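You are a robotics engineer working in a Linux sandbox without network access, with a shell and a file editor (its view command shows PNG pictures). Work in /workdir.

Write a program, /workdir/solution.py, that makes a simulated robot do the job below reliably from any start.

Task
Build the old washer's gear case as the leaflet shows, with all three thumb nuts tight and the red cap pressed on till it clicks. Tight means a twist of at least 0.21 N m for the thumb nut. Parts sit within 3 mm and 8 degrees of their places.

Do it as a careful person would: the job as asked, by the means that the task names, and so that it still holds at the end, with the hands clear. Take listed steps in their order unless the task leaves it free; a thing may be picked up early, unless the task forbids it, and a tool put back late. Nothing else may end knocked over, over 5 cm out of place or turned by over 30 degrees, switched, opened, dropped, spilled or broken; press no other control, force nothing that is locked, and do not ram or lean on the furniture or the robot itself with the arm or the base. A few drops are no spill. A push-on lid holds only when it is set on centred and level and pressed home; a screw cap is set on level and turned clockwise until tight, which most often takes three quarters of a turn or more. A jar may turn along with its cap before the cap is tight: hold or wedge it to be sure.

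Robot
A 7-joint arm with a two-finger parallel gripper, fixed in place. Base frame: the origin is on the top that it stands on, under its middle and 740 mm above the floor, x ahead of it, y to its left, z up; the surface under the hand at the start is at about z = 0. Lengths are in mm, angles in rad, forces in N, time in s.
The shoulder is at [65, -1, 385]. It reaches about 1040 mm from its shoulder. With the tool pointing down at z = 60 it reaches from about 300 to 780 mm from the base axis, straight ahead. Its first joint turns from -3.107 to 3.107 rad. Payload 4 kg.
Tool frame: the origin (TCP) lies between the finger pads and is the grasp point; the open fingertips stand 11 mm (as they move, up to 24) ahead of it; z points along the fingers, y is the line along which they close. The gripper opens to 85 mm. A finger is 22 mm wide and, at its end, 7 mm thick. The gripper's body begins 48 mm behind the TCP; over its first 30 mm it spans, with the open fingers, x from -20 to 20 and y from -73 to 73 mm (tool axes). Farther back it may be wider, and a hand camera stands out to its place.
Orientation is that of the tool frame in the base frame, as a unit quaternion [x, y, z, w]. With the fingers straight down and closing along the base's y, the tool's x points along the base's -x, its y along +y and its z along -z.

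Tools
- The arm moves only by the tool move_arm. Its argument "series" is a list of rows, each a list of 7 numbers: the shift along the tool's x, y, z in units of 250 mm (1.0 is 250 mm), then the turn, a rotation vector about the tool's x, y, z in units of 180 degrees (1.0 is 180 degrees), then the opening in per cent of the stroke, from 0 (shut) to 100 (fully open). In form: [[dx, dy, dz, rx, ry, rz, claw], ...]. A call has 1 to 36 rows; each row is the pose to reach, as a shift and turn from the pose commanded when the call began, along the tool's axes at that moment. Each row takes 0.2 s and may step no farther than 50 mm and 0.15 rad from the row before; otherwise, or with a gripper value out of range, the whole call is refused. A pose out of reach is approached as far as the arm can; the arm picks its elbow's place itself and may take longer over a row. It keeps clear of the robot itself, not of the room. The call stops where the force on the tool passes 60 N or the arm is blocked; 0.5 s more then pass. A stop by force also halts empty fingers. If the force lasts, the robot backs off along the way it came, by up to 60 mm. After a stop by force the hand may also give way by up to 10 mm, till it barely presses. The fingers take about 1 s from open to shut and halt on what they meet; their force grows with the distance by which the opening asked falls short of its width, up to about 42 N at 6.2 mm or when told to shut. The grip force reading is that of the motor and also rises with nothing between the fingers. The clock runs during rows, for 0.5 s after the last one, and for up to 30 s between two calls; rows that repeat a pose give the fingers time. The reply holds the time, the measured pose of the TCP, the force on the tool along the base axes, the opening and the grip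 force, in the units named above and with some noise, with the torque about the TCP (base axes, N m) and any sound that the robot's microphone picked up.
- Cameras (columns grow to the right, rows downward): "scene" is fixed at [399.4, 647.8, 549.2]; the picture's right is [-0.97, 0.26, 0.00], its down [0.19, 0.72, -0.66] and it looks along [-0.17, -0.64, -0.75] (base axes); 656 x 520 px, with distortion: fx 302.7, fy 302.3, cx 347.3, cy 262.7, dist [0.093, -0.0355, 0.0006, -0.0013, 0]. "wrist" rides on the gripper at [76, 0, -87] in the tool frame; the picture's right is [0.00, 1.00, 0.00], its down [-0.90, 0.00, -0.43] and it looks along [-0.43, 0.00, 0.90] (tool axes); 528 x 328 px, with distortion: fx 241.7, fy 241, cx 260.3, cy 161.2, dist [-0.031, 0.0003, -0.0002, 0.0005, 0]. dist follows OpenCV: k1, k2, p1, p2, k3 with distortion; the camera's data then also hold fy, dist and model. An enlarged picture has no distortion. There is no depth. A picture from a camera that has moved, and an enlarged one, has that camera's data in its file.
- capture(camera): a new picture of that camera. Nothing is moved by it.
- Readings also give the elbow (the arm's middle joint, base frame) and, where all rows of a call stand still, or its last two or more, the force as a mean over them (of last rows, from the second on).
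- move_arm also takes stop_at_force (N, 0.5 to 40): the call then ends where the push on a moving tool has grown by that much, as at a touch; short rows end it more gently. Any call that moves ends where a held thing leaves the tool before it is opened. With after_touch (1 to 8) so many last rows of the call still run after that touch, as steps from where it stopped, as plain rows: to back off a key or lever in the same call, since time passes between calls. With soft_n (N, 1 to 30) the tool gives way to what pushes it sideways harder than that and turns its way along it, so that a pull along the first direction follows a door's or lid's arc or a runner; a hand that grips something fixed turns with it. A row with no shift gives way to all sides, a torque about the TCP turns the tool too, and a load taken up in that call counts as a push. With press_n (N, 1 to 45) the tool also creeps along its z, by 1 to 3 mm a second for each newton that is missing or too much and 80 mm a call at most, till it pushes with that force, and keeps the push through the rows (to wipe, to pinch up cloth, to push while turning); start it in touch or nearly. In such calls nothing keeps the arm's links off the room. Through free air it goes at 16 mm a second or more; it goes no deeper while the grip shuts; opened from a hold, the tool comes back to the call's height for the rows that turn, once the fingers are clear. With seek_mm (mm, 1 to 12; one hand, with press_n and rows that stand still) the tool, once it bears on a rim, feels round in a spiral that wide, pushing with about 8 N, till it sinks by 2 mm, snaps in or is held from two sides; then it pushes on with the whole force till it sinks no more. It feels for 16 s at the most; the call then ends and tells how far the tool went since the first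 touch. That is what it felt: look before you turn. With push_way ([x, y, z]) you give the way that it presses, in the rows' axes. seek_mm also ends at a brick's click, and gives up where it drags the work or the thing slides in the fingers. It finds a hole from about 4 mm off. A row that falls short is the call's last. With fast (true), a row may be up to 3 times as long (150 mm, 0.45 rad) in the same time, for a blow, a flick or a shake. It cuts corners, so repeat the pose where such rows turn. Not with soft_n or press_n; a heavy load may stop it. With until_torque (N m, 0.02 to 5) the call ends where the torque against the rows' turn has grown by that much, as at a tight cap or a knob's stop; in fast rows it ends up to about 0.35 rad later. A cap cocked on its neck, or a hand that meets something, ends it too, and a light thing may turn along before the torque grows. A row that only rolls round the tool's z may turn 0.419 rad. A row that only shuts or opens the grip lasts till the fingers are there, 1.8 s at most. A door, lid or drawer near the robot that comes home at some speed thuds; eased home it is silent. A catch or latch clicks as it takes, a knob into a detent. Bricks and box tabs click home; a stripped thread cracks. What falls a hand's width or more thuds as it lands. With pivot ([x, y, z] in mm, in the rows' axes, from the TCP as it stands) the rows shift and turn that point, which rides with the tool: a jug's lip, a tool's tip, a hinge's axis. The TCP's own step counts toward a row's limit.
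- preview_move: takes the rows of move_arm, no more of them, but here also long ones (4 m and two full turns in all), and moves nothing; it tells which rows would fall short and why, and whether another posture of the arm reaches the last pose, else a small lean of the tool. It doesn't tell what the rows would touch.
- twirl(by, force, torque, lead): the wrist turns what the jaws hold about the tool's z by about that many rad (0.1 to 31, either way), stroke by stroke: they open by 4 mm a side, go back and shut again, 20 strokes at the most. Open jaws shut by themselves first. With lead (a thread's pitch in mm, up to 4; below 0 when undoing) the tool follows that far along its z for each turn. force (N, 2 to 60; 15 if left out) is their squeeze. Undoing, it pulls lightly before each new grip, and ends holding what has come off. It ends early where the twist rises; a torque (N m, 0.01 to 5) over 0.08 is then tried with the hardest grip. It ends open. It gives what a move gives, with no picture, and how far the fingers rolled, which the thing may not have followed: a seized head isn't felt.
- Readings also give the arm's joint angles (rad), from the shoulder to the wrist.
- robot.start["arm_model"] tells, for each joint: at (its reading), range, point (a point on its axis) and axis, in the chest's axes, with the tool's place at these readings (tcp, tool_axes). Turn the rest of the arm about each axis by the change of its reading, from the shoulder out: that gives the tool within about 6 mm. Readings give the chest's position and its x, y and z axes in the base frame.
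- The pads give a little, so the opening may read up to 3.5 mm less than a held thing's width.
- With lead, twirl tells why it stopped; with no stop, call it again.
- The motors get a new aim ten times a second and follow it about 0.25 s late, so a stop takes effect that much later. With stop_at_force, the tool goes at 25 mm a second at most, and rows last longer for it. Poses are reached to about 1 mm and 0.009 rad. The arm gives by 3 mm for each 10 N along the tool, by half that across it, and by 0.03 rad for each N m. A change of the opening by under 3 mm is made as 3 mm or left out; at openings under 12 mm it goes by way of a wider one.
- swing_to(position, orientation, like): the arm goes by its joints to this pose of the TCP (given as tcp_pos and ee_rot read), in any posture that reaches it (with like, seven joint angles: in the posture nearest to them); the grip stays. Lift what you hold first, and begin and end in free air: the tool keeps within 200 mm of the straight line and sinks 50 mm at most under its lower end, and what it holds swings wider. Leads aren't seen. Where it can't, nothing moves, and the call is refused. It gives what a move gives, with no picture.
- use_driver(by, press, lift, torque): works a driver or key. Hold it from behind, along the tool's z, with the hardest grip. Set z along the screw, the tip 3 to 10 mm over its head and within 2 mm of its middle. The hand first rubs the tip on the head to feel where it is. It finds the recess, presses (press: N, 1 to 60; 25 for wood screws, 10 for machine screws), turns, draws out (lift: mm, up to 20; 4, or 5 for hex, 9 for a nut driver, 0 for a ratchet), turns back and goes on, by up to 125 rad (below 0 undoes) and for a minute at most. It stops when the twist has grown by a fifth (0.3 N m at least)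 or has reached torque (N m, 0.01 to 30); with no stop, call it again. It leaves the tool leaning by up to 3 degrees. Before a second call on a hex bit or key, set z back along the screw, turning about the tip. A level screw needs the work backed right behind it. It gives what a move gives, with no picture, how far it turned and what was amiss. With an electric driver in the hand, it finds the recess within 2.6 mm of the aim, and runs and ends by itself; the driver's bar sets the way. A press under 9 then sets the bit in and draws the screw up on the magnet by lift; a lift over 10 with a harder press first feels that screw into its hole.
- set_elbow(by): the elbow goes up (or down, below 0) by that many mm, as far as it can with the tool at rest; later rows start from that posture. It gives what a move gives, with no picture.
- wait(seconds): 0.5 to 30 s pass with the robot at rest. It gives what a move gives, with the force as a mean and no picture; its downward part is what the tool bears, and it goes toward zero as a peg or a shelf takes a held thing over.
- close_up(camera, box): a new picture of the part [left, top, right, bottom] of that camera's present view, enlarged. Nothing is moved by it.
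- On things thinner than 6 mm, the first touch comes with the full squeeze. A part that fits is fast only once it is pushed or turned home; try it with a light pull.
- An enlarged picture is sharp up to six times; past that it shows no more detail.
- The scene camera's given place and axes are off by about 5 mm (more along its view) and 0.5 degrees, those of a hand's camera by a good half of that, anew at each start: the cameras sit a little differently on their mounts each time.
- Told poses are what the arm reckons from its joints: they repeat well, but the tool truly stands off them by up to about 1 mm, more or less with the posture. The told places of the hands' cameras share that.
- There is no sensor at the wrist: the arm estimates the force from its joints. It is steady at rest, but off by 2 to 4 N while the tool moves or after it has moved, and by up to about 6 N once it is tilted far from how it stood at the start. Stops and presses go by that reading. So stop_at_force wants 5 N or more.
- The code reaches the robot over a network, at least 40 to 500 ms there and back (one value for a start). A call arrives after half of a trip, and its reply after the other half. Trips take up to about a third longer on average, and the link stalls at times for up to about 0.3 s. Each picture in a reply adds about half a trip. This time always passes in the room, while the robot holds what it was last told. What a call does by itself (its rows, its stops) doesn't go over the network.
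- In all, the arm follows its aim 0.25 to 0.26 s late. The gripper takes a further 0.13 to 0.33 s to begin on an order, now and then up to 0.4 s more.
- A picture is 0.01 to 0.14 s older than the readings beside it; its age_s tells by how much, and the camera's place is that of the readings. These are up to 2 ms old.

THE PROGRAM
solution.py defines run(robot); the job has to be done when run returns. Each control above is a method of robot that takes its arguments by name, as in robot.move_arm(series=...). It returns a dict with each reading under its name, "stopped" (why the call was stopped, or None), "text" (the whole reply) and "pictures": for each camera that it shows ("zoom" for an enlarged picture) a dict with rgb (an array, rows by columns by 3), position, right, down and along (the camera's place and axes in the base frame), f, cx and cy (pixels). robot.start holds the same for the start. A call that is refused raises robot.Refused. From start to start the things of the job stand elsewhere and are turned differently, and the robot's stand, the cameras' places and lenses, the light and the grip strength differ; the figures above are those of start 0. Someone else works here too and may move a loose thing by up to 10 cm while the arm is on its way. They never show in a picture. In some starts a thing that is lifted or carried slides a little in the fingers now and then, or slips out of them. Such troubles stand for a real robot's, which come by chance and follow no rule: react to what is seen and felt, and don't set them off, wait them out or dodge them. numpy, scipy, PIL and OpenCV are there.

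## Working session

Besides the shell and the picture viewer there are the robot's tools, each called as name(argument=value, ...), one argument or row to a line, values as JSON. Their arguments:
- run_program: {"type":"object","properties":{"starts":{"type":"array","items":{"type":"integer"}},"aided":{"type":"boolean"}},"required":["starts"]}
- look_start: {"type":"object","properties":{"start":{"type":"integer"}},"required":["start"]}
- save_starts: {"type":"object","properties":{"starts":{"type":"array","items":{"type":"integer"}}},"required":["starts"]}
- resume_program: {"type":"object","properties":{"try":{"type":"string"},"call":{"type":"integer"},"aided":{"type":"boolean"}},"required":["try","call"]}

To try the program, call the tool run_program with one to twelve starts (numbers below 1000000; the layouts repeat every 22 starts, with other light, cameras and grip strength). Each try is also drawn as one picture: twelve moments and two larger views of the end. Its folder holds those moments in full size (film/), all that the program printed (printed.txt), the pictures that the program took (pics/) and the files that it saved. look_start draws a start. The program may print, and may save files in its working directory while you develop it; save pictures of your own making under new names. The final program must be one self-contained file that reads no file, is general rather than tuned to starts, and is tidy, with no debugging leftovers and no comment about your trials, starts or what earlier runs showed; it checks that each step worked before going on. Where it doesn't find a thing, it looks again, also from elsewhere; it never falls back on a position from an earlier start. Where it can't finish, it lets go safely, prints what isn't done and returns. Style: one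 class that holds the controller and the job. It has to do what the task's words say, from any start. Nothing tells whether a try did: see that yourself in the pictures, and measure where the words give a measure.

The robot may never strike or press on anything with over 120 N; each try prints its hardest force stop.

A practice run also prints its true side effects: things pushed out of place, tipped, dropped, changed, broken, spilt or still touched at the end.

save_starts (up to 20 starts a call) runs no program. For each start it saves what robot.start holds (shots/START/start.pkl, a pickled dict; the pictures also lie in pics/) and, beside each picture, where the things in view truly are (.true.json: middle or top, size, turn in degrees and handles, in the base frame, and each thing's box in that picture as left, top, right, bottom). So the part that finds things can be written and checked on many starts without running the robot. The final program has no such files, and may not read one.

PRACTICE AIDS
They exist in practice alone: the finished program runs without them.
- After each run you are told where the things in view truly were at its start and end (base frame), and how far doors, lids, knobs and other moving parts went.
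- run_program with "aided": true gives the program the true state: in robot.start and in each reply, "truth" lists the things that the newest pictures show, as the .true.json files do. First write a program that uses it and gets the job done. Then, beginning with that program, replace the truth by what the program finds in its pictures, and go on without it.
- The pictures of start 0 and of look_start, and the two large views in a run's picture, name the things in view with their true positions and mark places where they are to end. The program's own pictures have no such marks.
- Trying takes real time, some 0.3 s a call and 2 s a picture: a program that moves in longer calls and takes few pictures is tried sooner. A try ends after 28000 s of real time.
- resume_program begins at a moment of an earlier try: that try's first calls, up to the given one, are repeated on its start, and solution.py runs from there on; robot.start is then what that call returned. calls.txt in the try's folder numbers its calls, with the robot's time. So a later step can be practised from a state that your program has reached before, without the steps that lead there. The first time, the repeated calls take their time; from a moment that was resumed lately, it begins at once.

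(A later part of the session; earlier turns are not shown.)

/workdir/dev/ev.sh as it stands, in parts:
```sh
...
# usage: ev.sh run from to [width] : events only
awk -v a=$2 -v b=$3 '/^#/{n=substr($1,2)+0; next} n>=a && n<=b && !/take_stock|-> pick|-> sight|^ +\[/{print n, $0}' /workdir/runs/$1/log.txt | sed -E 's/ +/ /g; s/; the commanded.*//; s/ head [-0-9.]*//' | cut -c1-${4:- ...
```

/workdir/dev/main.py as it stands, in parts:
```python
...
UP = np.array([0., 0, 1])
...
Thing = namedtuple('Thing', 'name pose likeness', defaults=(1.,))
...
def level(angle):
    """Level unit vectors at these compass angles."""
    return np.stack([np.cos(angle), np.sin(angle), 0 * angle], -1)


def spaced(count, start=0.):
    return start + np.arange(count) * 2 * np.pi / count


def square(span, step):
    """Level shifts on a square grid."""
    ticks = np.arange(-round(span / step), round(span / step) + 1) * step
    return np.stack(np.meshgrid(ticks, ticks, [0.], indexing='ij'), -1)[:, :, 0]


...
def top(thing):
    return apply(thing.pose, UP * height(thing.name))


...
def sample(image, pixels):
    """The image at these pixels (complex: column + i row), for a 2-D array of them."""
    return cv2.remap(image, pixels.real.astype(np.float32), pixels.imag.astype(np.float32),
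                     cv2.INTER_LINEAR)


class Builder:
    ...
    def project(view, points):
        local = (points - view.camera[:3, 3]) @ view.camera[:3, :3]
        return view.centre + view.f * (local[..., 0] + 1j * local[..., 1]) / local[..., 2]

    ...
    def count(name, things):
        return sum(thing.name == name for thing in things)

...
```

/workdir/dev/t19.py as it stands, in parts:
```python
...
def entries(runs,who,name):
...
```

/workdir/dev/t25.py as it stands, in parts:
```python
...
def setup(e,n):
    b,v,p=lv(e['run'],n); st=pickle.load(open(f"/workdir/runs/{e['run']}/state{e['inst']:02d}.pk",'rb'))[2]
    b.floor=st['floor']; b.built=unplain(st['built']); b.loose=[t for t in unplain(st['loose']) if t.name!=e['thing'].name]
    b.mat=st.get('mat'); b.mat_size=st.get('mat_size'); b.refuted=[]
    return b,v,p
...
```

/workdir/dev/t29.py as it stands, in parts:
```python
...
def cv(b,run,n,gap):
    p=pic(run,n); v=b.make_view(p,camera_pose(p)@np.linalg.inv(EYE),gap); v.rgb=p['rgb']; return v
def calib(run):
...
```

```bash
cd /workdir; head -70 runs/039_start21/log.txt | sed -E 's/ T=\[[^]]*\]//; s/the force on the tool changed by as much as was asked.*/GUARD/; s/ head [-0-9.]*//; s/ j7=[-0-9.]*//; s/ r=[0-9]* move_arm//' | cut -c1-170
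```

```text
foot [319.58 346.15  56.19] [0.2, -1.3, 6.7]
== install 8 planet at call 170 t=0 real=0
#171 t=264[6] slide_down<put_on {'stop_at_force': 12} p=[320.0, 346.1, 97.0] F=[0.7, 2.3, -0.2] gap=22.0 gf=32.4 stopped in row 4: GUARD
#172 t=267[10] slide_down<put_on  p=[320.0, 347.1, 96.6] F=[-1.8, 0.7, 11.1] gap=22.0 gf=31.5 
#173 t=268[6] slide_down<put_on {'stop_at_force': 12} p=[319.8, 346.7, 96.7] F=[-0.3, 0.4, 2.5] gap=22.0 gf=32.4 stopped in row 3: GUARD
#174 t=271[10] slide_down<put_on  p=[320.1, 347.3, 96.5] F=[-0.4, -0.1, 12.2] gap=22.0 gf=32.2 
  -> slide_down False
#175 t=272[1] release<let_go  p=[320.0, 347.0, 96.6] F=[-0.1, 0.9, 5.5] gap=22.0 gf=32.5 
#176 t=273[1] grip<release  p=[320.0, 346.7, 96.5] F=[-0.2, 0.0, 0.5] gap=28.1 gf=0.0 
#177 t=274[1] let_go<put_on  p=[319.0, 345.8, 117.7] F=[0.0, 0.2, 0.8] gap=28.1 gf=0.1 
  -> put_on None
#178 t=275[3] travel<height_on  p=[319.1, 344.7, 119.8] F=[0.4, -0.3, -0.8] gap=28.1 gf=0.0 
#179 t=275 close_up look<height_on {'box': [185, 132, 327, 220]}
   fit height_on planet [320.57, 348.34, 44.34] axis [-0.003, 0.014] score 0.15 tint [0.64, 0.58] d=[2.1, 3.5, 12.6]
   fit height_on planet [320.42, 346.05, 52.42] axis [0.104, 0.12] score 0.41 tint [0.89, 0.16] d=[1.9, 1.2, 20.6]
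  -> height_on 22.303316256835622
#180 t=277[3] travel<poise  p=[318.1, 344.3, 117.3] F=[1.3, -0.7, 0.1] gap=28.1 gf=0.0 
#181 t=278[1] grip<poise  p=[318.1, 344.4, 117.1] F=[1.3, -0.8, 0.3] gap=14.8 gf=0.1 
#182 t=279[1] poise<press  p=[318.6, 344.8, 107.2] F=[0.4, 0.6, 1.6] gap=14.8 gf=0.1 
#183 t=280[3] press<install  p=[319.8, 345.0, 101.7] F=[2.0, -3.0, 8.3] gap=15.2 gf=0.4 
#184 t=281[1] press<install  p=[320.9, 345.2, 101.1] F=[1.0, -4.3, 14.1] gap=15.6 gf=1.4 
#185 t=282[1] press<install  p=[321.0, 345.1, 101.0] F=[0.7, -4.2, 14.7] gap=15.6 gf=1.2 
#186 t=283[1] press<install  p=[321.0, 344.9, 100.9] F=[0.8, -4.1, 14.6] gap=15.6 gf=1.6 
#187 t=283[1] press<install  p=[321.0, 344.8, 100.9] F=[0.9, -4.4, 14.6] gap=15.6 gf=1.5 
#188 t=284[1] press<install  p=[321.0, 344.7, 100.8] F=[0.9, -4.6, 14.3] gap=15.6 gf=1.7 
#189 t=285[1] release<press  p=[319.6, 344.4, 101.5] F=[0.6, -2.1, 3.3] gap=15.2 gf=0.4 
#190 t=286[1] grip<release  p=[319.8, 344.4, 101.7] F=[0.4, -0.7, 0.0] gap=20.9 gf=0.0 
#191 t=287[1] withdraw<press  p=[318.7, 344.8, 117.9] F=[1.1, -0.4, -1.1] gap=20.9 gf=0.1 
  -> press False
#192 t=288[3] travel<height_on  p=[318.6, 344.9, 120.1] F=[0.1, -0.3, 1.1] gap=20.9 gf=0.1 
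#193 t=288 close_up look<height_on {'box': [186, 132, 328, 220]}
   fit height_on planet [320.4, 345.99, 45.22] axis [-0.008, -0.024] score 0.14 tint [0.79, 0.4] d=[1.9, 1.2, 13.4]
   fit height_on planet [320.3, 345.18, 51.93] axis [0.117, 0.095] score 0.41 tint [0.91, 0.19] d=[1.8, 0.4, 20.1]
  -> height_on 21.676964769826995
#194 t=292[7] travel<poise  p=[318.5, 345.0, 117.7] F=[1.2, 0.6, 0.6] gap=20.9 gf=0.0 
#195 t=292[1] grip<poise  p=[318.4, 345.0, 117.6] F=[1.1, 0.5, 0.5] gap=14.8 gf=0.1 
#196 t=293[1] poise<press  p=[317.7, 344.8, 106.5] F=[0.6, 0.0, 1.7] gap=14.8 gf=0.0 
#197 t=294[3] press<install  p=[319.7, 345.7, 100.1] F=[0.1, 0.5, 9.6] gap=15.2 gf=0.3 
#198 t=295[1] press<install  p=[321.0, 346.4, 99.6] F=[-0.8, -0.8, 15.7] gap=16.0 gf=2.1 
#199 t=296[1] press<install  p=[320.5, 346.0, 99.9] F=[-0.2, -1.8, 17.1] gap=13.3 gf=10.0 
#200 t=298[1] press<install  p=[320.0, 345.7, 100.6] F=[-1.0, -3.5, 18.0] gap=11.8 gf=23.2 
#201 t=300[1] press<install  p=[320.4, 346.6, 99.4] F=[0.6, 0.3, 12.3] gap=17.1 gf=3.5 
#202 t=300[1] press<install  p=[319.8, 346.0, 100.2] F=[-0.8, -2.0, 17.4] gap=12.5 gf=3.0 
#203 t=301[1] release<press  p=[318.5, 345.4, 101.1] F=[-0.1, 0.3, 2.4] gap=11.0 gf=0.1 stopped in row 1: the held thing left the tool; the commanded pose is now the meas
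  !! press: Setback stopped in row 1: the held thing left the tool; the commanded pose is now the measured one
#204 t=302[1] withdraw<regroup  p=[318.6, 344.4, 118.3] F=[-0.3, 0.9, -0.2] gap=15.2 gf=0.2 
#205 t=303[3] travel<height_on  p=[318.4, 345.8, 119.4] F=[1.4, 0.4, -0.2] gap=15.2 gf=0.2 
#206 t=303 close_up look<height_on {'box': [187, 134, 327, 221]}
   fit height_on planet [319.06, 347.79, 58.52] axis [0.008, 0.015] score 0.12 tint [0.86, 0.14] d=[0.6, 3.0, 26.7]
   fit height_on planet [319.94, 345.17, 51.05] axis [0.096, 0.097] score 0.42 tint [0.93, 0.16] d=[1.4, 0.3, 19.3]
  -> height_on 20.5540500420318
#207 t=307[12] travel<poise  p=[318.3, 344.2, 118.5] F=[1.1, 1.1, 2.3] gap=15.2 gf=0.0 
#208 t=308[1] grip<poise  p=[318.3, 344.3, 118.7] F=[1.0, 1.0, 2.2] gap=15.2 gf=0.0 
#209 t=309[1] poise<press  p=[319.0, 344.7, 106.0] F=[1.2, 1.0, -0.6] gap=15.2 gf=0.1 
#210 t=310[3] press<install  p=[318.3, 345.6, 101.4] F=[-1.5, -3.9, 16.0] gap=15.6 gf=0.9 
#211 t=311[1] press<install  p=[318.4, 345.6, 101.1] F=[-2.2, -5.2, 20.9] gap=16.0 gf=1.4 
#212 t=312[1] press<install  p=[318.1, 344.9, 91.8] F=[1.2, 0.8, 1.2] gap=14.8 gf=0.0 
#213 t=314[3] press<install  p=[318.4, 345.4, 82.8] F=[0.8, 0.9, 0.4] gap=14.8 gf=0.1 
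#214 t=314[1] press<install  p=[318.6, 345.7, 82.3] F=[-0.5, -0.6, 6.4] gap=14.8 gf=0.0 
#215 t=315[1] press<install  p=[319.0, 345.9, 82.1] F=[-1.5, -2.0, 11.8] gap=14.8 gf=0.1 
#216 t=316[1] release<press  p=[318.7, 345.7, 82.2] F=[1.1, 0.4, 2.9] gap=14.8 gf=0.3 
#217 t=317[1] grip<release  p=[318.7, 344.9, 81.3] F=[0.9, 0.1, 2.4] gap=21.3 gf=0.6 
#218 t=318[1] withdraw<press  p=[318.6, 345.0, 118.4] F=[0.6, 0.0, 0.3] gap=20.9 gf=0.0 
  -> press True
#219 t=319[3] travel<height_on  p=[318.6, 344.8, 119.6] F=[0.1, -0.6, 0.9] gap=20.9 gf=0.1 
#220 t=319 close_up look<height_on {'box': [186, 132, 327, 220]}
   fit height_on planet [318.66, 344.85, 31.54] axis [0.005, 0.003] score 0.49 tint [0.78, 0.18] d=[0.1, 0.0, -0.2]
  -> height_on -0.24331165020111456
#221 t=321[8] travel<is_on_pin  p=[317.8, 344.8, 119.4] F=[1.8, 0.9, 0.6] gap=20.9 gf=0.1 
#222 t=321 close_up look<is_on_pin {'box': [208, 139, 309, 201]}
```

```bash
cd /workdir; export OMP_NUM_THREADS=1 OPENBLAS_NUM_THREADS=1; cat > dev/t32.py <<'EOF'
import sys; sys.path.insert(0,'/workdir/dev')
from t29 import *
def margin(b,v,tip):
    px=b.project(v,tip+5.6*level(spaced(24))+square(2,.5).reshape(-1,1,3))
    h=sample(v.hues,px)-b.cast
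    a,c=np.sort(h[...,0],1)[:,2],np.sort(-.4-h[...,1],1)[:,2]; k=np.minimum(a,c).argmax()
    return a[k],c[k],sample(v.glare,px)[k].mean(),np.sort(h[...,0]-h[...,1],1)[:,2].max()
R=[]
for name,r in (('planet',10),('bush',0)):
    for run,n,pos,ax,sc,d in entries(['023','024','025','027','028','029','033','037'],'height_on',name):
        if abs(d[2])>2.4 or sc<.4: continue
        try: b,v,p=lv(run,n)
        except Exception: continue
        R.append((*np.round(margin(b,v,pos-d+UP*(36-r)),2).tolist(),run,n))
print(len(R),len({r[4][4:] for r in R}))
for k in (0,1,3): print(sorted(R,key=lambda r:r[k])[:7])
b=calib('036_start21')
for n in (294,330,529,212,271):
    v=cv(b,'036_start21',n,28); print(n,np.round(margin(b,v,top(b.built[4])+UP),2))
for d in sorted(glob.glob('/workdir/runs/037_*')):
    run=d.split('/')[-1]; o=[]
    for l in open(d+'/log.txt'):
        if l.startswith('== install'): inst=int(l.split()[2])
        if l.startswith('#'): n=int(l.split()[0][1:])
        if 'is_on_pin False' in l:
            b,v,p=setup(dict(run=run,inst=inst,thing=Thing('x',None)),n); o.append(round(margin(b,v,top(b.built[2+b.count('planet',b.built)])+UP)[3],2))
    print(run,np.array(o))
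EOF
python dev/t32.py
```

```text
668 66
[(0.019999999552965164, 0.0, 0.33000001311302185, 0.4300000071525574, '024_start4422', 54), (0.03999999910593033, 0.05000000074505806, 0.3100000023841858, 0.5799999833106995, '028_start8815', 104), (0.05000000074505806, 0.07999999821186066, 0.6499999761581421, 0.5400000214576721, '024_start4422', 181), (0.05999999865889549, 0.05999999865889549, 0.25, 0.5400000214576721, '024_start4422', 88), (0.09000000357627869, 0.03999999910593033, 0.6000000238418579, 0.5299999713897705, '024_start4422', 118), (0.10000000149011612, 0.05000000074505806, 0.6200000047683716, 0.5600000023841858, '024_start4422', 154), (0.10999999940395355, 0.11999999731779099, 0.3799999952316284, 0.6600000262260437, '033_start11002', 116)]
[(0.019999999552965164, 0.0, 0.33000001311302185, 0.4300000071525574, '024_start4422', 54), (0.09000000357627869, 0.03999999910593033, 0.6000000238418579, 0.5299999713897705, '024_start4422', 118), (0.15000000596046448, 0.03999999910593033, 0.800000011920929, 0.6100000143051147, '037_start13201', 197), (0.10000000149011612, 0.05000000074505806, 0.6200000047683716, 0.5600000023841858, '024_start4422', 154), (0.03999999910593033, 0.05000000074505806, 0.3100000023841858, 0.5799999833106995, '028_start8815', 104), (0.12999999523162842, 0.05999999865889549, 0.23999999463558197, 0.5899999737739563, '024_start4422', 71), (0.05999999865889549, 0.05999999865889549, 0.25, 0.5400000214576721, '024_start4422', 88)]
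[(0.019999999552965164, 0.0, 0.33000001311302185, 0.4300000071525574, '024_start4422', 54), (0.09000000357627869, 0.03999999910593033, 0.6000000238418579, 0.5299999713897705, '024_start4422', 118), (0.05000000074505806, 0.07999999821186066, 0.6499999761581421, 0.5400000214576721, '024_start4422', 181), (0.05999999865889549, 0.05999999865889549, 0.25, 0.5400000214576721, '024_start4422', 88), (0.10000000149011612, 0.05000000074505806, 0.6200000047683716, 0.5600000023841858, '024_start4422', 154), (0.03999999910593033, 0.05000000074505806, 0.3100000023841858, 0.5799999833106995, '028_start8815', 104), (0.12999999523162842, 0.05999999865889549, 0.23999999463558197, 0.5899999737739563, '024_start4422', 71)]
294 [ 0.08 -0.26  0.    0.23]
330 [ 0.07 -0.28  0.    0.2 ]
529 [ 0.05 -0.29  0.18  0.16]
212 [ 0.08 -0.31  0.    0.17]
271 [ 0.09 -0.31  0.09  0.17]
037_start13200 [0.24 0.18 0.04 0.08 0.05 0.02]
037_start13201 [0.19 0.04 0.2  0.2  0.01]
037_start13202 [ 0.26  0.05  0.23 -0.    0.22  0.01]
037_start13204 [0.23 0.21 0.13 0.12 0.19 0.2 ]
037_start13206 []
037_start21 []
```

```bash
cd /workdir && cat /tmp/e.py && grep -n "def is_on_pin" -A 32 dev/main.py && grep -n "def coloured" -A 22 dev/main.py
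```

```text
f='/workdir/dev/main.py'; s=open(f).read()
def rep(a,b,n=1):
    global s
    assert s.count(a)==n,(s.count(a),a); s=s.replace(a,b)
def between(a,b,new):
    global s
    i=s.index(a); j=s.index(b,i); s=s[:i]+new+s[j:]
def save(): open(f,'w').write(s)
1417:    def is_on_pin(self, bush):
1418-        """Whether a bush's brass rim shows all round the top of its pin."""
1419-        self.travel(np.r_[top(bush) + 62 * UP, self.front, 0])
1420-        view = self.look(top(bush), 25)
1421-        rims = top(bush) + 5.6 * level(spaced(24)) + square(2, .5).reshape(-1, 1, 3)
1422-        return sample(self.coloured(view, 'bush'), self.project(view, rims)).mean(1).max() > .9
1423-
1424-    def poise(self, point, gap, above, skip=None):
1425-        """Hold the fingertips a little over a point; the TCP's height if they rest on it."""
1426-        home = point + UP * fingertip(gap)
1427-        stances = [(cost, np.r_[home, yaw, 0]) for cost, yaw in self.yaws()]
1428-        _, stance = self.roomiest(((cost + 9 * self.tries_at(stance), gap + 6, stance)
1429-                                   for cost, stance in stances), skip)
1430-        self.tried.append(stance)
1431-        self.travel(stance + (0, 0, above + 12, 0, 0))
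1432-        self.grip(gap)
1433-        self.rise_to(home[2] + above + 3)
1434-        return home[2]
1435-
1436-    def press(self, thing, above):
1437-        """Push a part home with the fingertips; True if it went home.
1438-
1439-        A press fit is pushed harder by steps, a loose one only lightly: if it has caught, it
1440-        would give with a jerk, and it comes free when the push is taken off.
1441-        """
1442-        home = self.poise(top(thing), 0 if thing.name in ('cap', 'sun', 'bush') else 15, above)
1443-        done, before = False, home + max(above, 2)
1444-        limit = 23 if thing.name in PRESS_FITS else min(6 + len(self.tried), 16)
1445-        for beyond in np.minimum((8, 11, 16, 20, 23, 23), limit):
1446-            deepest = self.goal[2] - 3 if before < home + 1.5 else -np.inf
1447-            self.rise_to(max(max(before, home) - beyond, deepest), step=4, free=False)
1448-            reached = self.tool[2, 3]
1449-            stands = max(before - .4, home - 3) < reached < home + 1.5
716:    def coloured(self, view, name):
717-        """A map of where the view shows a part's colour."""
718-        if name not in view.maps:
719-            view.maps[name] = np.float32(is_colour(view.hues - self.cast, KINDS[name].colour))
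720-        return view.maps[name]
721-
722-    def tint(self, view, name, pose, shifts=STILL):
723-        """At each shift, the shares of a part's surface and of a rim round it in its colour."""
724-        corners, spokes = np.array(KINDS[name].section)[:, :2], level(spaced(24))
725-        eye = apply(np.linalg.inv(pose), view.camera[:3, 3])
726-        points, areas = [], []
727-        for (start, end), share in product(zip(corners, corners[1:]), (.25, .75)):
728-            (r, z), (dr, dz) = start + share * (end - start), end - start
729-            points.append(r * spokes + UP * z)
730-            areas.append(r * ((dz * spokes - dr * UP) @ eye).clip(0))
731-        points, areas = np.vstack(points), np.concatenate(areas)
732-        points, areas = points[areas > 0], areas[areas > 0]
733-        areas = areas * self.in_sight(view, name, pose, points)
734-        rim = np.vstack([(r + 2.5) * spokes + UP * (z + 4 * z / height(name) - 2)
735-                         for r, z in corners])
736-        body = self.project(view, apply(pose, rim))
737-        hull = cv2.convexHull(np.float32([body.real, body.imag]).T, returnPoints=False).ravel()
738-        rim = np.vstack(np.linspace(rim[hull], rim[np.roll(hull, 1)], 4)[1:3])
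```

```bash
cd /workdir && diff dev/main_v10.py dev/main.py; wc -l dev/main.py; ls dev | tail -50; ls
```

```text
194c194,195
<     solid = one.likeness < .42 or other.name not in ('pin', 'post', 'stud')
---
>     seen_well = one.likeness > (.29 if one.name == 'planet' else .42)
>     solid = not seen_well or other.name not in ('pin', 'post', 'stud')
1349c1350
<         """Lower the held part onto a peg's top; True if it has begun to slip over it."""
---
>         """Lower the held part onto a peg's top; True if it may have begun to slip over it."""
1356c1357
<         return self.foot()[2] < target[2] - 1.2
---
>         return self.foot()[2] < target[2] - 1.2 or self.held.name == 'planet'
1401c1402,1403
<         for yaw in (self.goal[3], self.front + (1 if self.goal[3] < self.front else -1)):
---
>         aside = self.front + (1 if self.goal[3] < self.front else -1)
>         for yaw, ring_needs in ((self.goal[3], .45), (aside, .35)):
1407c1409
<                 needed = np.clip(.65 - .5 * inside, .38 if name == 'ring' else .3, .5)
---
>                 needed = np.clip(.65 - .5 * inside, ring_needs if name == 'ring' else .3, .5)
1414a1417,1423
>     def is_on_pin(self, bush):
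>         """Whether a bush's brass rim shows all round the top of its pin."""
>         self.travel(np.r_[top(bush) + 62 * UP, self.front, 0])
>         view = self.look(top(bush), 25)
>         rims = top(bush) + 5.6 * level(spaced(24)) + square(2, .5).reshape(-1, 1, 3)
>         return sample(self.coloured(view, 'bush'), self.project(view, rims)).mean(1).max() > .9
> 
1517c1526,1530
<                 if above is None or (name == 'ring' and above > 2):
---
>                 slack = SLACK.get(name, 2.4 if forced else -9 if name in PRESS_FITS else 1.6)
>                 proud = above is not None and above > slack
>                 if name == 'planet' and not (self.held or proud or self.is_on_pin(peg)):
>                     self.refit(peg)
>                 elif above is None or (name == 'ring' and proud):
1525c1538
<                 elif above > SLACK.get(name, 2.4 if forced else -9 if name in PRESS_FITS else 1.6):
---
>                 elif proud:
1532a1546,1561
> 
>     def refit(self, bush):
>         """Put back a bush that a planet has drawn off its pin; that planet goes aside first."""
>         self.built = [thing for thing in self.built if thing.pose is not bush.pose]
>         if self.missing('planet'):
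>             if self.offered:
>                 self.offered = False
>                 self.loose.append(Thing('planet', bush.pose.copy()))
>             self.pick('planet')
>             self.set_down()
>         if self.is_on_pin(bush):
>             self.built.append(bush)
>         else:
>             print('bush: it has come off its pin')
>             self.install('bush', bush.pose, Thing('pin', bush.pose))
>         self.offered = False
1648 dev/main.py
prof3.py
t1.py
t10.py
t11.py
t12.py
t13.py
t14.py
t15.py
t16.py
t17.py
t18.py
t19.py
t2.py
t20.py
t21.py
t22.py
t23.py
t24.py
t25.py
t26.py
t27.py
t28.py
t29.py
t3.py
t30.py
t31.py
t32.py
t4.py
t5.py
t6.py
t7.py
t8.py
t9.py
topng.py
vis.py
vs.py
x_bush.py
x_cam.py
x_drop.py
x_drop2.py
x_drop3.py
x_jam.py
x_lean.py
x_mid.py
x_neg.py
x_nut.py
x_sun.py
x_trace.py
x_unt.py
x_wig.py
dev
pics
runs
shots
solution.py
start0
```

```bash
cd /workdir && cat dev/t29.py; echo ------; cat dev/t32.py; echo -----; sed -n 1,330p dev/main.py
```

```text
# load pictures of a clean run, with the camera seat measured again
import sys,json,os; sys.path.insert(0,'/workdir/dev')
from t25 import *
from PIL import Image
def pic(run,n,kind='zoom'):
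    p=json.load(open(f'/workdir/runs/{run}/pics/{n:03d}_{kind}.json')); p['rgb']=np.array(Image.open(f'/workdir/runs/{run}/pics/{n:03d}_{kind}.png').convert('RGB')); return p
EYE=pickle.load(open('/workdir/runs/033_start11017/state08.pk','rb'))[2]['eye']
def cv(b,run,n,gap):
    p=pic(run,n); v=b.make_view(p,camera_pose(p)@np.linalg.inv(EYE),gap); v.rgb=p['rgb']; return v
def calib(run):
    ns=sorted(int(os.path.basename(f).split('_')[0]) for f in glob.glob(f'/workdir/runs/{run}/pics/*zoom.png'))
    b=Builder.__new__(Builder); b.mount=np.eye(4); b.cast=np.zeros(3)
    views=[cv(b,run,n,85) for n in ns[3:7]]
    lay=np.array([350.5,345.5,8,0,np.radians(30)])
    lay=b.adjust(views,b.adjust(views,b.adjust(views,lay,8,.05),6,.05),2,.05)
    grey=b.project(views[2],lay[:3]+UP*PLATE+47*level(spaced(40))); b.cast[:2]=np.median(sample(views[2].hues,grey[None])[0,:,:2],axis=0)
    b.floor=8; b.built=[Thing('base',frame(lay[:3],UP*lay[4]))]+b.pegs(lay); b.loose=[]
    return b
if __name__=='__main__':
    run='036_start13204'; b=calib(run); seat=over(b.built[0],PLATE); ims=[]
    for n,gap in ((337,16),(373,85)):
        v=cv(b,run,n,gap); up=[frame(UP*z)@seat for z in np.arange(0,29,3)]
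        for g in (up,[p@frame(turn=t) for p in up for t in square(.08,.08).reshape(-1,3)],up[:1]):
            pose,sc=b.fit(v,'ring',g,2,2,np.eye(3)[:2]*.1); print(n,(pose-seat)[:3,3],pose[:2,2],sc,b.tint(v,'ring',pose))
            ims.append(overlay(b,v,v.rgb,'ring',pose,1))
    cv2.imwrite('/tmp/a.png',np.vstack([np.hstack(ims[:3]),np.hstack(ims[3:])]))
------
import sys; sys.path.insert(0,'/workdir/dev')
from t29 import *
def margin(b,v,tip):
    px=b.project(v,tip+5.6*level(spaced(24))+square(2,.5).reshape(-1,1,3))
    h=sample(v.hues,px)-b.cast
    a,c=np.sort(h[...,0],1)[:,2],np.sort(-.4-h[...,1],1)[:,2]; k=np.minimum(a,c).argmax()
    return a[k],c[k],sample(v.glare,px)[k].mean(),np.sort(h[...,0]-h[...,1],1)[:,2].max()
R=[]
for name,r in (('planet',10),('bush',0)):
    for run,n,pos,ax,sc,d in entries(['023','024','025','027','028','029','033','037'],'height_on',name):
        if abs(d[2])>2.4 or sc<.4: continue
        try: b,v,p=lv(run,n)
        except Exception: continue
        R.append((*np.round(margin(b,v,pos-d+UP*(36-r)),2).tolist(),run,n))
print(len(R),len({r[4][4:] for r in R}))
for k in (0,1,3): print(sorted(R,key=lambda r:r[k])[:7])
b=calib('036_start21')
for n in (294,330,529,212,271):
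    v=cv(b,'036_start21',n,28); print(n,np.round(margin(b,v,top(b.built[4])+UP),2))
for d in sorted(glob.glob('/workdir/runs/037_*')):
    run=d.split('/')[-1]; o=[]
    for l in open(d+'/log.txt'):
        if l.startswith('== install'): inst=int(l.split()[2])
        if l.startswith('#'): n=int(l.split()[0][1:])
        if 'is_on_pin False' in l:
            b,v,p=setup(dict(run=run,inst=inst,thing=Thing('x',None)),n); o.append(round(margin(b,v,top(b.built[2+b.count('planet',b.built)])+UP)[3],2))
    print(run,np.array(o))
-----
"""Assemble the washer's gear case as its leaflet shows.

Every part is a turned shape with a known half section.  The program finds the parts by
fitting the edges of those shapes to the wrist camera's pictures, measures each part again
in the hand beside the pin that it goes on, feels it home and checks it in a last picture.
Lengths are in mm, angles in rad; a pose is a 4 x 4 matrix in the robot's base frame, and a
part's own frame has its origin in the middle of its foot and z up its axis.
"""
from collections import namedtuple
from contextlib import suppress
from functools import cache
from itertools import islice, product
from types import SimpleNamespace

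import cv2
import numpy as np
from scipy.ndimage import maximum_filter
from scipy.optimize import least_squares
from scipy.spatial.transform import Rotation

# Colours as the least and the most of (log red/green, log blue/green, log relative brightness).
GREY = (-.1, -.25, -9), (.24, .15, 9)
DARK = (-.1, -.25, -9), (.24, .15, .25)
STEEL = (-.1, -.25, -.35), (.24, .15, 9)
CREAM = (-.1, -.33, 0), (.24, .15, 9)
RED = (.45, -.4, -9), (9, .3, 9)
BLUE = (-9, .2, -9), (-.1, 9, 9)
BRASS = (0, -9, -9), (.9, -.4, 9)
GREEN = (-.6, -.45, -9), (-.06, -.01, 9)

# section: corners (radius, height, how crisp that edge looks); width and depth: of the grip.
Kind = namedtuple('Kind', 'section colour width depth', defaults=(GREY, 0, 0))
KINDS = {
    'bearing': Kind([(6.2, 0, 0), (13, 0, 0), (13, 9.3, .5), (12.4, 10, 1), (7.2, 10, 1),
                     (6.2, 9, .5)], STEEL, 26, 8),
    'bush': Kind([(5, 0, 0), (10, 0, .3), (10, 9.3, .5), (9.4, 10, .5), (7, 10, .3),
                  (7, 34.8, .5), (6, 36, 1), (4.2, 36, 1)], BRASS, 14, 18),
    'planet': Kind([(7.8, 0, 0), (16.8, 0, .2), (16.2, 16, .3), (11, 16, 0), (11, 25.3, .3),
                    (10.5, 26, .6), (7.2, 26, 1)], CREAM, 22, 8.5),
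    'sun': Kind([(0, 0, 0), (14.7, 0, .1), (13.95, 16, .6), (6, 16, .3), (6, 83.4, 1),
                 (4.6, 85, 1), (0, 85, 0)], GREY, 12, 28),
    'ring': Kind([(48.5, 0, 0), (58, 0, .3), (58, 37, .5), (56.9, 38, 1), (49.8, 38, 1),
                  (48.5, 36.7, 0)], DARK, 10.4, 6.5),
    'cover': Kind([(6.2, 0, 0), (60, 0, 0), (60, 4, .3), (59, 5, 1), (19, 5, .3), (19, 20, .5),
                   (18, 21, 1), (6.2, 21, 1)], GREY, 38, 11),
    'nut': Kind([(4.5, 0, 0), (9, 0, 0), (9, 5, 0), (14.1, 5, 0), (14.1, 15, .2), (13.4, 16, 1),
                 (4.5, 16, 1)], DARK, 28, 11),
    'seal': Kind([(6.2, 0, 0), (15, 0, .5), (15, 9, 1), (14.45, 10, .5), (7.25, 10, .5),
                  (6.2, 8.7, 1)], BLUE, 30, 8),
    'pulley': Kind([(6.2, 0, 0), (27.8, 0, .3), (27.8, 15.5, .3), (27.5, 16, 1), (7.4, 16, 1),
                    (6.2, 15, .5)], GREY, 56, 13),
    'cap': Kind([(6.8, 0, 0), (11, 0, 0), (11, .8, .5), (11, 14, 1), (9, 16, 1), (0, 16, 0)],
                RED, 22, 12),
    'base': Kind([(0, 0, 0), (82, 0, .3), (82, 13, .5), (80.9, 14, 1), (62.5, 14, 0),
                  (62.5, 18, .5), (58.5, 18, .5), (58.5, 14, .5), (0, 14, 0)]),
    'post': Kind([(0, 0, 0), (6, 0, 0), (6, 19.8, .4), (4.85, 21, 1), (0, 21, 0)]),
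    'pin': Kind([(0, 0, 0), (4, 0, 0), (4, 34, .4), (3.08, 35, 1), (0, 35, 0)]),
    'stud': Kind([(0, 0, 0), (4, 0, 0), (4, 59, .4), (3.08, 60, 1), (0, 60, 0)]),
    'pin tip': Kind([(0, 0, 0), (4, 0, 0), (4, 5, .4), (3.08, 6, 1), (0, 6, 0)]),
    'post tip': Kind([(0, 0, 0), (6, 0, 0), (6, 4.8, .4), (4.85, 6, 1), (0, 6, 0)]),
    'bush tip': Kind([(4.2, 0, 0), (7, 0, 0), (7, 4.8, .5), (6, 6, 1), (4.2, 6, 1)]),
    'sun tip': Kind([(0, 0, 0), (6, 0, 0), (6, 4.4, .7), (4.6, 6, 1), (0, 6, 0)]),
}
PARTS = [name for name, kind in KINDS.items() if kind.width]
COUNTS = dict.fromkeys(PARTS, 1) | {'bearing': 2, 'bush': 4, 'planet': 4, 'nut': 3}
PRESS_FITS = 'bearing', 'seal', 'cap'
SLACK = {'ring': 2, 'nut': 13}       # how high over its seat a part may be left unpressed
TIPS = {'pin': 'pin tip', 'stud': 'pin tip', 'post': 'post tip', 'bush': 'bush tip',
        'sun': 'sun tip'}
PLATE = 14                   # height of the base's plate, on which post, pins and studs stand
PIN_CIRCLE, STUD_CIRCLE = 31.5, 71
GEAR = 16                    # height of the teeth of sun and planets
EAR_RIMS, EAR_TOP = (4.9, 12.4), 5
RING_WALL = 53.25            # radius of the middle of the ring gear's wall
PITCH = 1.25                 # of the studs' thread
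TIGHT = .21                  # N m
STROKE = 85                  # the gripper's widest opening
LEANS = -.63, 1.08           # how far the hand can lean before camera or wrist meet the mat
NUDGES = (0, 0), (0, 0), (1.3, 0), (-1.3, 0), (0, 1.2), (0, -1.2), (2.5, 0), (-2.5, 0)
ASPECTS = 0., .5, -.5        # how the hand is turned in the first, second and third search
UP = np.array([0., 0, 1])
STILL = np.zeros((1, 3))

Thing = namedtuple('Thing', 'name pose likeness', defaults=(1.,))


class Setback(Exception):
    """A step did not work out; it can be tried again."""


def frame(origin=(0, 0, 0), turn=(0, 0, 0)):
    """The pose with this origin, turned by this rotation vector."""
    pose = np.eye(4)
    pose[:3, :3], pose[:3, 3] = Rotation.from_rotvec(turn).as_matrix(), origin
    return pose


def apply(pose, points):
    return np.asarray(points, float) @ pose[:3, :3].T + pose[:3, 3]


def turned(pose, turn, about):
    """The pose after a turn about a point of the base frame."""
    return frame(about, turn) @ frame(-np.asarray(about)) @ pose


def tool_pose(stance):
    """The tool's pose for (x, y, z, yaw, lean); yaw and lean point to the camera's side."""
    down = frame(stance[:3], UP * stance[3]) @ frame(turn=(np.pi, 0, 0))
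    return down @ frame(turn=(0, stance[4], 0))


def wrapped(angle, about=0., period=2 * np.pi):
    return about + (angle - about + period / 2) % period - period / 2


def level(angle):
    """Level unit vectors at these compass angles."""
    return np.stack([np.cos(angle), np.sin(angle), 0 * angle], -1)


def spaced(count, start=0.):
    return start + np.arange(count) * 2 * np.pi / count


def square(span, step):
    """Level shifts on a square grid."""
    ticks = np.arange(-round(span / step), round(span / step) + 1) * step
    return np.stack(np.meshgrid(ticks, ticks, [0.], indexing='ij'), -1)[:, :, 0]


def ears():
    """The middles of the cover's three ears, in its own frame."""
    return STUD_CIRCLE * level(spaced(3)) + UP * EAR_TOP


def height(name):
    return max(corner[1] for corner in KINDS[name].section)


def radius(name):
    return STUD_CIRCLE + 13 if name == 'cover' else max(c[0] for c in KINDS[name].section)


def top(thing):
    return apply(thing.pose, UP * height(thing.name))


def middle(thing):
    return apply(thing.pose, UP * height(thing.name) / 2)


def is_upright(thing):
    return np.hypot(*thing.pose[:2, 2]) < 1e-6


def is_lying(pose):
    return pose[2, 2] < .8


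def over(thing, z):
    """The thing's pose, raised by this much."""
    return frame(UP * z) @ thing.pose


def surface(thing):
    """Points all over a thing, in the base frame."""
    corners = np.array(KINDS[thing.name].section)[:, :2]
    rims = [rim for a, b in zip(corners, corners[1:])
            for rim in np.linspace(a, b, int(np.linalg.norm(b - a) / 8) + 2)[1:]]
    points = [r * level(spaced(int(r) + 10)) + UP * z for r, z in rims]
    if thing.name == 'cover':
        points += [ear + r * level(spaced(20)) for ear in ears() for r in EAR_RIMS]
    return apply(thing.pose, np.vstack(points))


@cache
def core(name, skin, solid):
    """A part's half section less a skin, in cells of 0.1 mm from 2 mm under its foot."""
    corners = [corner[:2] for corner in KINDS[name].section] + [(0, height(name)), (0, 0)] * solid
    cells = (np.array(corners) * 10).round().astype(np.int32) + (0, 20)
    body = cv2.fillPoly(np.zeros((900, 900), np.uint8), [cells], 1)
    return cv2.erode(body, np.ones((round(20 * skin) + 1,) * 2)) > 0


def within(name, points, skin, solid=False):
    """Which points of a part's own frame lie under its skin; if solid, its bore counts too."""
    cells = np.stack([points[..., 2] + 2, np.hypot(points[..., 0], points[..., 1])]) * 10
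    return core(name, skin, solid)[tuple(cells.round().clip(0, 899).astype(int))]


def overlap(one, other):
    """Whether two things would take up the same room; one that is seen well may sit on a peg."""
    seen_well = one.likeness > (.29 if one.name == 'planet' else .42)
    solid = not seen_well or other.name not in ('pin', 'post', 'stud')
    return solid and np.linalg.norm(middle(one) - middle(other)) < 8 or any(
        within(b.name, apply(np.linalg.inv(b.pose), surface(a)), 2.5,
               solid and b.name != 'ring').any() for a, b in ((one, other), (other, one)))


def fits_among(thing, others):
    """Whether a thing can be where it is seen; a large one that is seen well is believed."""
    return (radius(thing.name) > 30 and thing.likeness > .35 and not is_upright(thing)
            or not any(overlap(thing, other) for other in others))


def resting(name, turn, spot):
    """The pose of a part that is turned from upright and rests with its middle over the spot."""
    thing = Thing(name, frame(turn=turn))
    return frame(spot - np.r_[middle(thing)[:2], surface(thing)[:, 2].min()]) @ thing.pose


def attitudes(name):
    """Turns from upright in which a fallen part may come to rest."""
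    if radius(name) > 30:
        tilts = .15, .3, .45, .6, .8
    else:
        tilts = .3, .55, .8, 1.05, 1.3, 1.55
        tilts += {'bush': (1.7, 2, 2.4, 2.8, np.pi), 'sun': (1.7,)}.get(name, ())
        tilts += (1.8, 2.1, 2.35, 2.6, 2.85, np.pi) * (name in ('planet', 'nut', 'cap'))
    density = max(26, .8 * height(name))
    return [0 * UP] + [tilt * way for tilt in tilts
                       for way in level(spaced(int(density * np.sin(tilt)) + 1))]


def waists(name):
    """Heights and widths at which a lying part can be gripped, its widest barrel first."""
    section = KINDS[name].section
    (low, high, r), *slimmer = [
        (low, high, r) for (r, low, _), (r_above, high, _) in zip(section, section[1:])
        if abs(r - r_above) < 1 and high > low + 8]
    return [((low + high) / 2, 2 * r)] + [(z, 2 * r) for low, high, r in slimmer
                                          for z in np.arange(low + 14, max(high - 6, low + 15), 12)]


def fingertip(gap):
    """How far the fingertips stand ahead of the TCP at this opening."""
    return np.sqrt(57.5 ** 2 - (gap / 2 - 5.7) ** 2) - 33


def clearance(stance, gap, points):
    """How far each point is from the boxes that fill the hand, which has two like halves."""
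    side, tip = gap / 2, fingertip(gap)
    boxes = np.array([[(-11, side, tip - 6), (11, side + 7, tip)],
                      [(-11, side, tip - 30), (11, side + 14, tip - 6)],
                      [(-20, side, tip - 42), (20, side + 24, tip - 25)],
                      [(-20, side, -48), (20, min(side + 40, 73), tip - 42)],
                      [(-20, 0, -78), (20, 73, -48)],
                      [(-45, 0, -330), (45, 50, -78)],
                      [(40, 0, -115), (100, 45, -62)]])
    local = apply(np.linalg.inv(tool_pose(stance)), points)[:, None]
    local[..., 1] = abs(local[..., 1])
    return np.linalg.norm(local - local.clip(boxes[:, 0], boxes[:, 1]), axis=2).min(1)


def camera_pose(picture):
    axes = Rotation.from_matrix(np.c_[picture['right'], picture['down'], picture['along']])
    return frame(picture['position'], axes.as_rotvec())


def hues(rgb):
    """A picture in the terms in which the colours above are given."""
    logs = np.log(cv2.GaussianBlur(rgb, (0, 0), .8).astype(np.float32) + 8)
    brightness = logs.max(2) - np.median(logs.max(2))
    return np.dstack([logs[..., ::2] - logs[..., 1:2], brightness])


def is_colour(values, colour):
    return ((values > colour[0]) & (values < colour[1])).all(-1)


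def sample(image, pixels):
    """The image at these pixels (complex: column + i row), for a 2-D array of them."""
    return cv2.remap(image, pixels.real.astype(np.float32), pixels.imag.astype(np.float32),
                     cv2.INTER_LINEAR)


class Builder:
    def __init__(self, robot):
        self.robot = robot
        self.snapped = False         # whether a snap was heard since the last grasp
        self.strained = False        # whether a joint has come to its end
        self.read(robot.start)
        self.adopt_reading()
        self.opening = self.gap
        self.lens = robot.start['pictures']['wrist']
        self.eye = np.linalg.inv(self.tool) @ camera_pose(self.lens)
        self.mount = np.eye(4)       # how the wrist camera sits off its told place
        self.cast = np.zeros(3)      # the hue in which it shows grey
        model = robot.start['arm_model']
        shoulder, elbow, wrist = np.array(model['point'])[1::2]
        self.shoulder = shoulder + robot.start['chest position']
        self.links = np.linalg.norm(elbow - shoulder), np.linalg.norm(wrist - elbow)
        self.hand_length = np.linalg.norm(wrist - model['tcp'])
        self.floor = 0.              # height of the mat
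        self.front = self.goal[3]    # the yaw that keeps the camera on the mat's free side
        self.mat = self.mat_size = None
        self.backdrop = None         # points of a slope behind the mat, where the leaflet stands
        self.aloft = None            # a height at which the hand passes over that slope
        self.built, self.loose = [], []
        self.held = None             # the Thing in the hand, with its pose in the tool's frame
        self.last_seen = None        # where to begin looking for a part that is missing
        self.tried = []              # stances in which the present part was gripped or pushed
        self.offered = False         # whether the present part may have got onto its peg
        self.searches = 0            # searches for it that have failed
        self.fumbles = 0             # grasps in a row that have failed
        self.refuted = []            # places where a close look showed no such part
        self.doubts = []             # what could not be made sure of

    # ------------------------------------------------------------------ moving

    def read(self, reply):
        self.tool = frame(reply['tcp_pos'], Rotation.from_quat(reply['ee_rot']).as_rotvec())
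        self.gap, self.torque = reply['finger_gap'], reply['ft_torque'][2]
        self.elbow, self.joints = reply['elbow'], np.array(reply['joint angles'])
        self.snapped |= 'snap' in reply['text'] or 'click' in reply['text']
        return reply

    def adopt_reading(self):
        """Go on from the measured pose, as the arm does after a stop."""
        azimuth = np.arctan2(self.tool[1, 3], self.tool[0, 3])
        yaw = wrapped(np.arctan2(self.tool[0, 1], -self.tool[1, 1]), azimuth + self.joints[6])
        self.aim = self.tool.copy()
        self.goal = np.r_[self.tool[:3, 3], yaw, np.arctan2(self.tool[2, 0], -self.tool[2, 2])]

    def send(self, rows, **options):
        """Run rows of (shift, turn); True if they ended at the force or torque asked for."""
        series = [[*(np.asarray(shift) / 250).tolist(), *(np.asarray(turn) / np.pi).tolist(),
                   float(np.clip(100 * self.opening / STROKE, 0, 100))] for shift, turn in rows]
        try:
```

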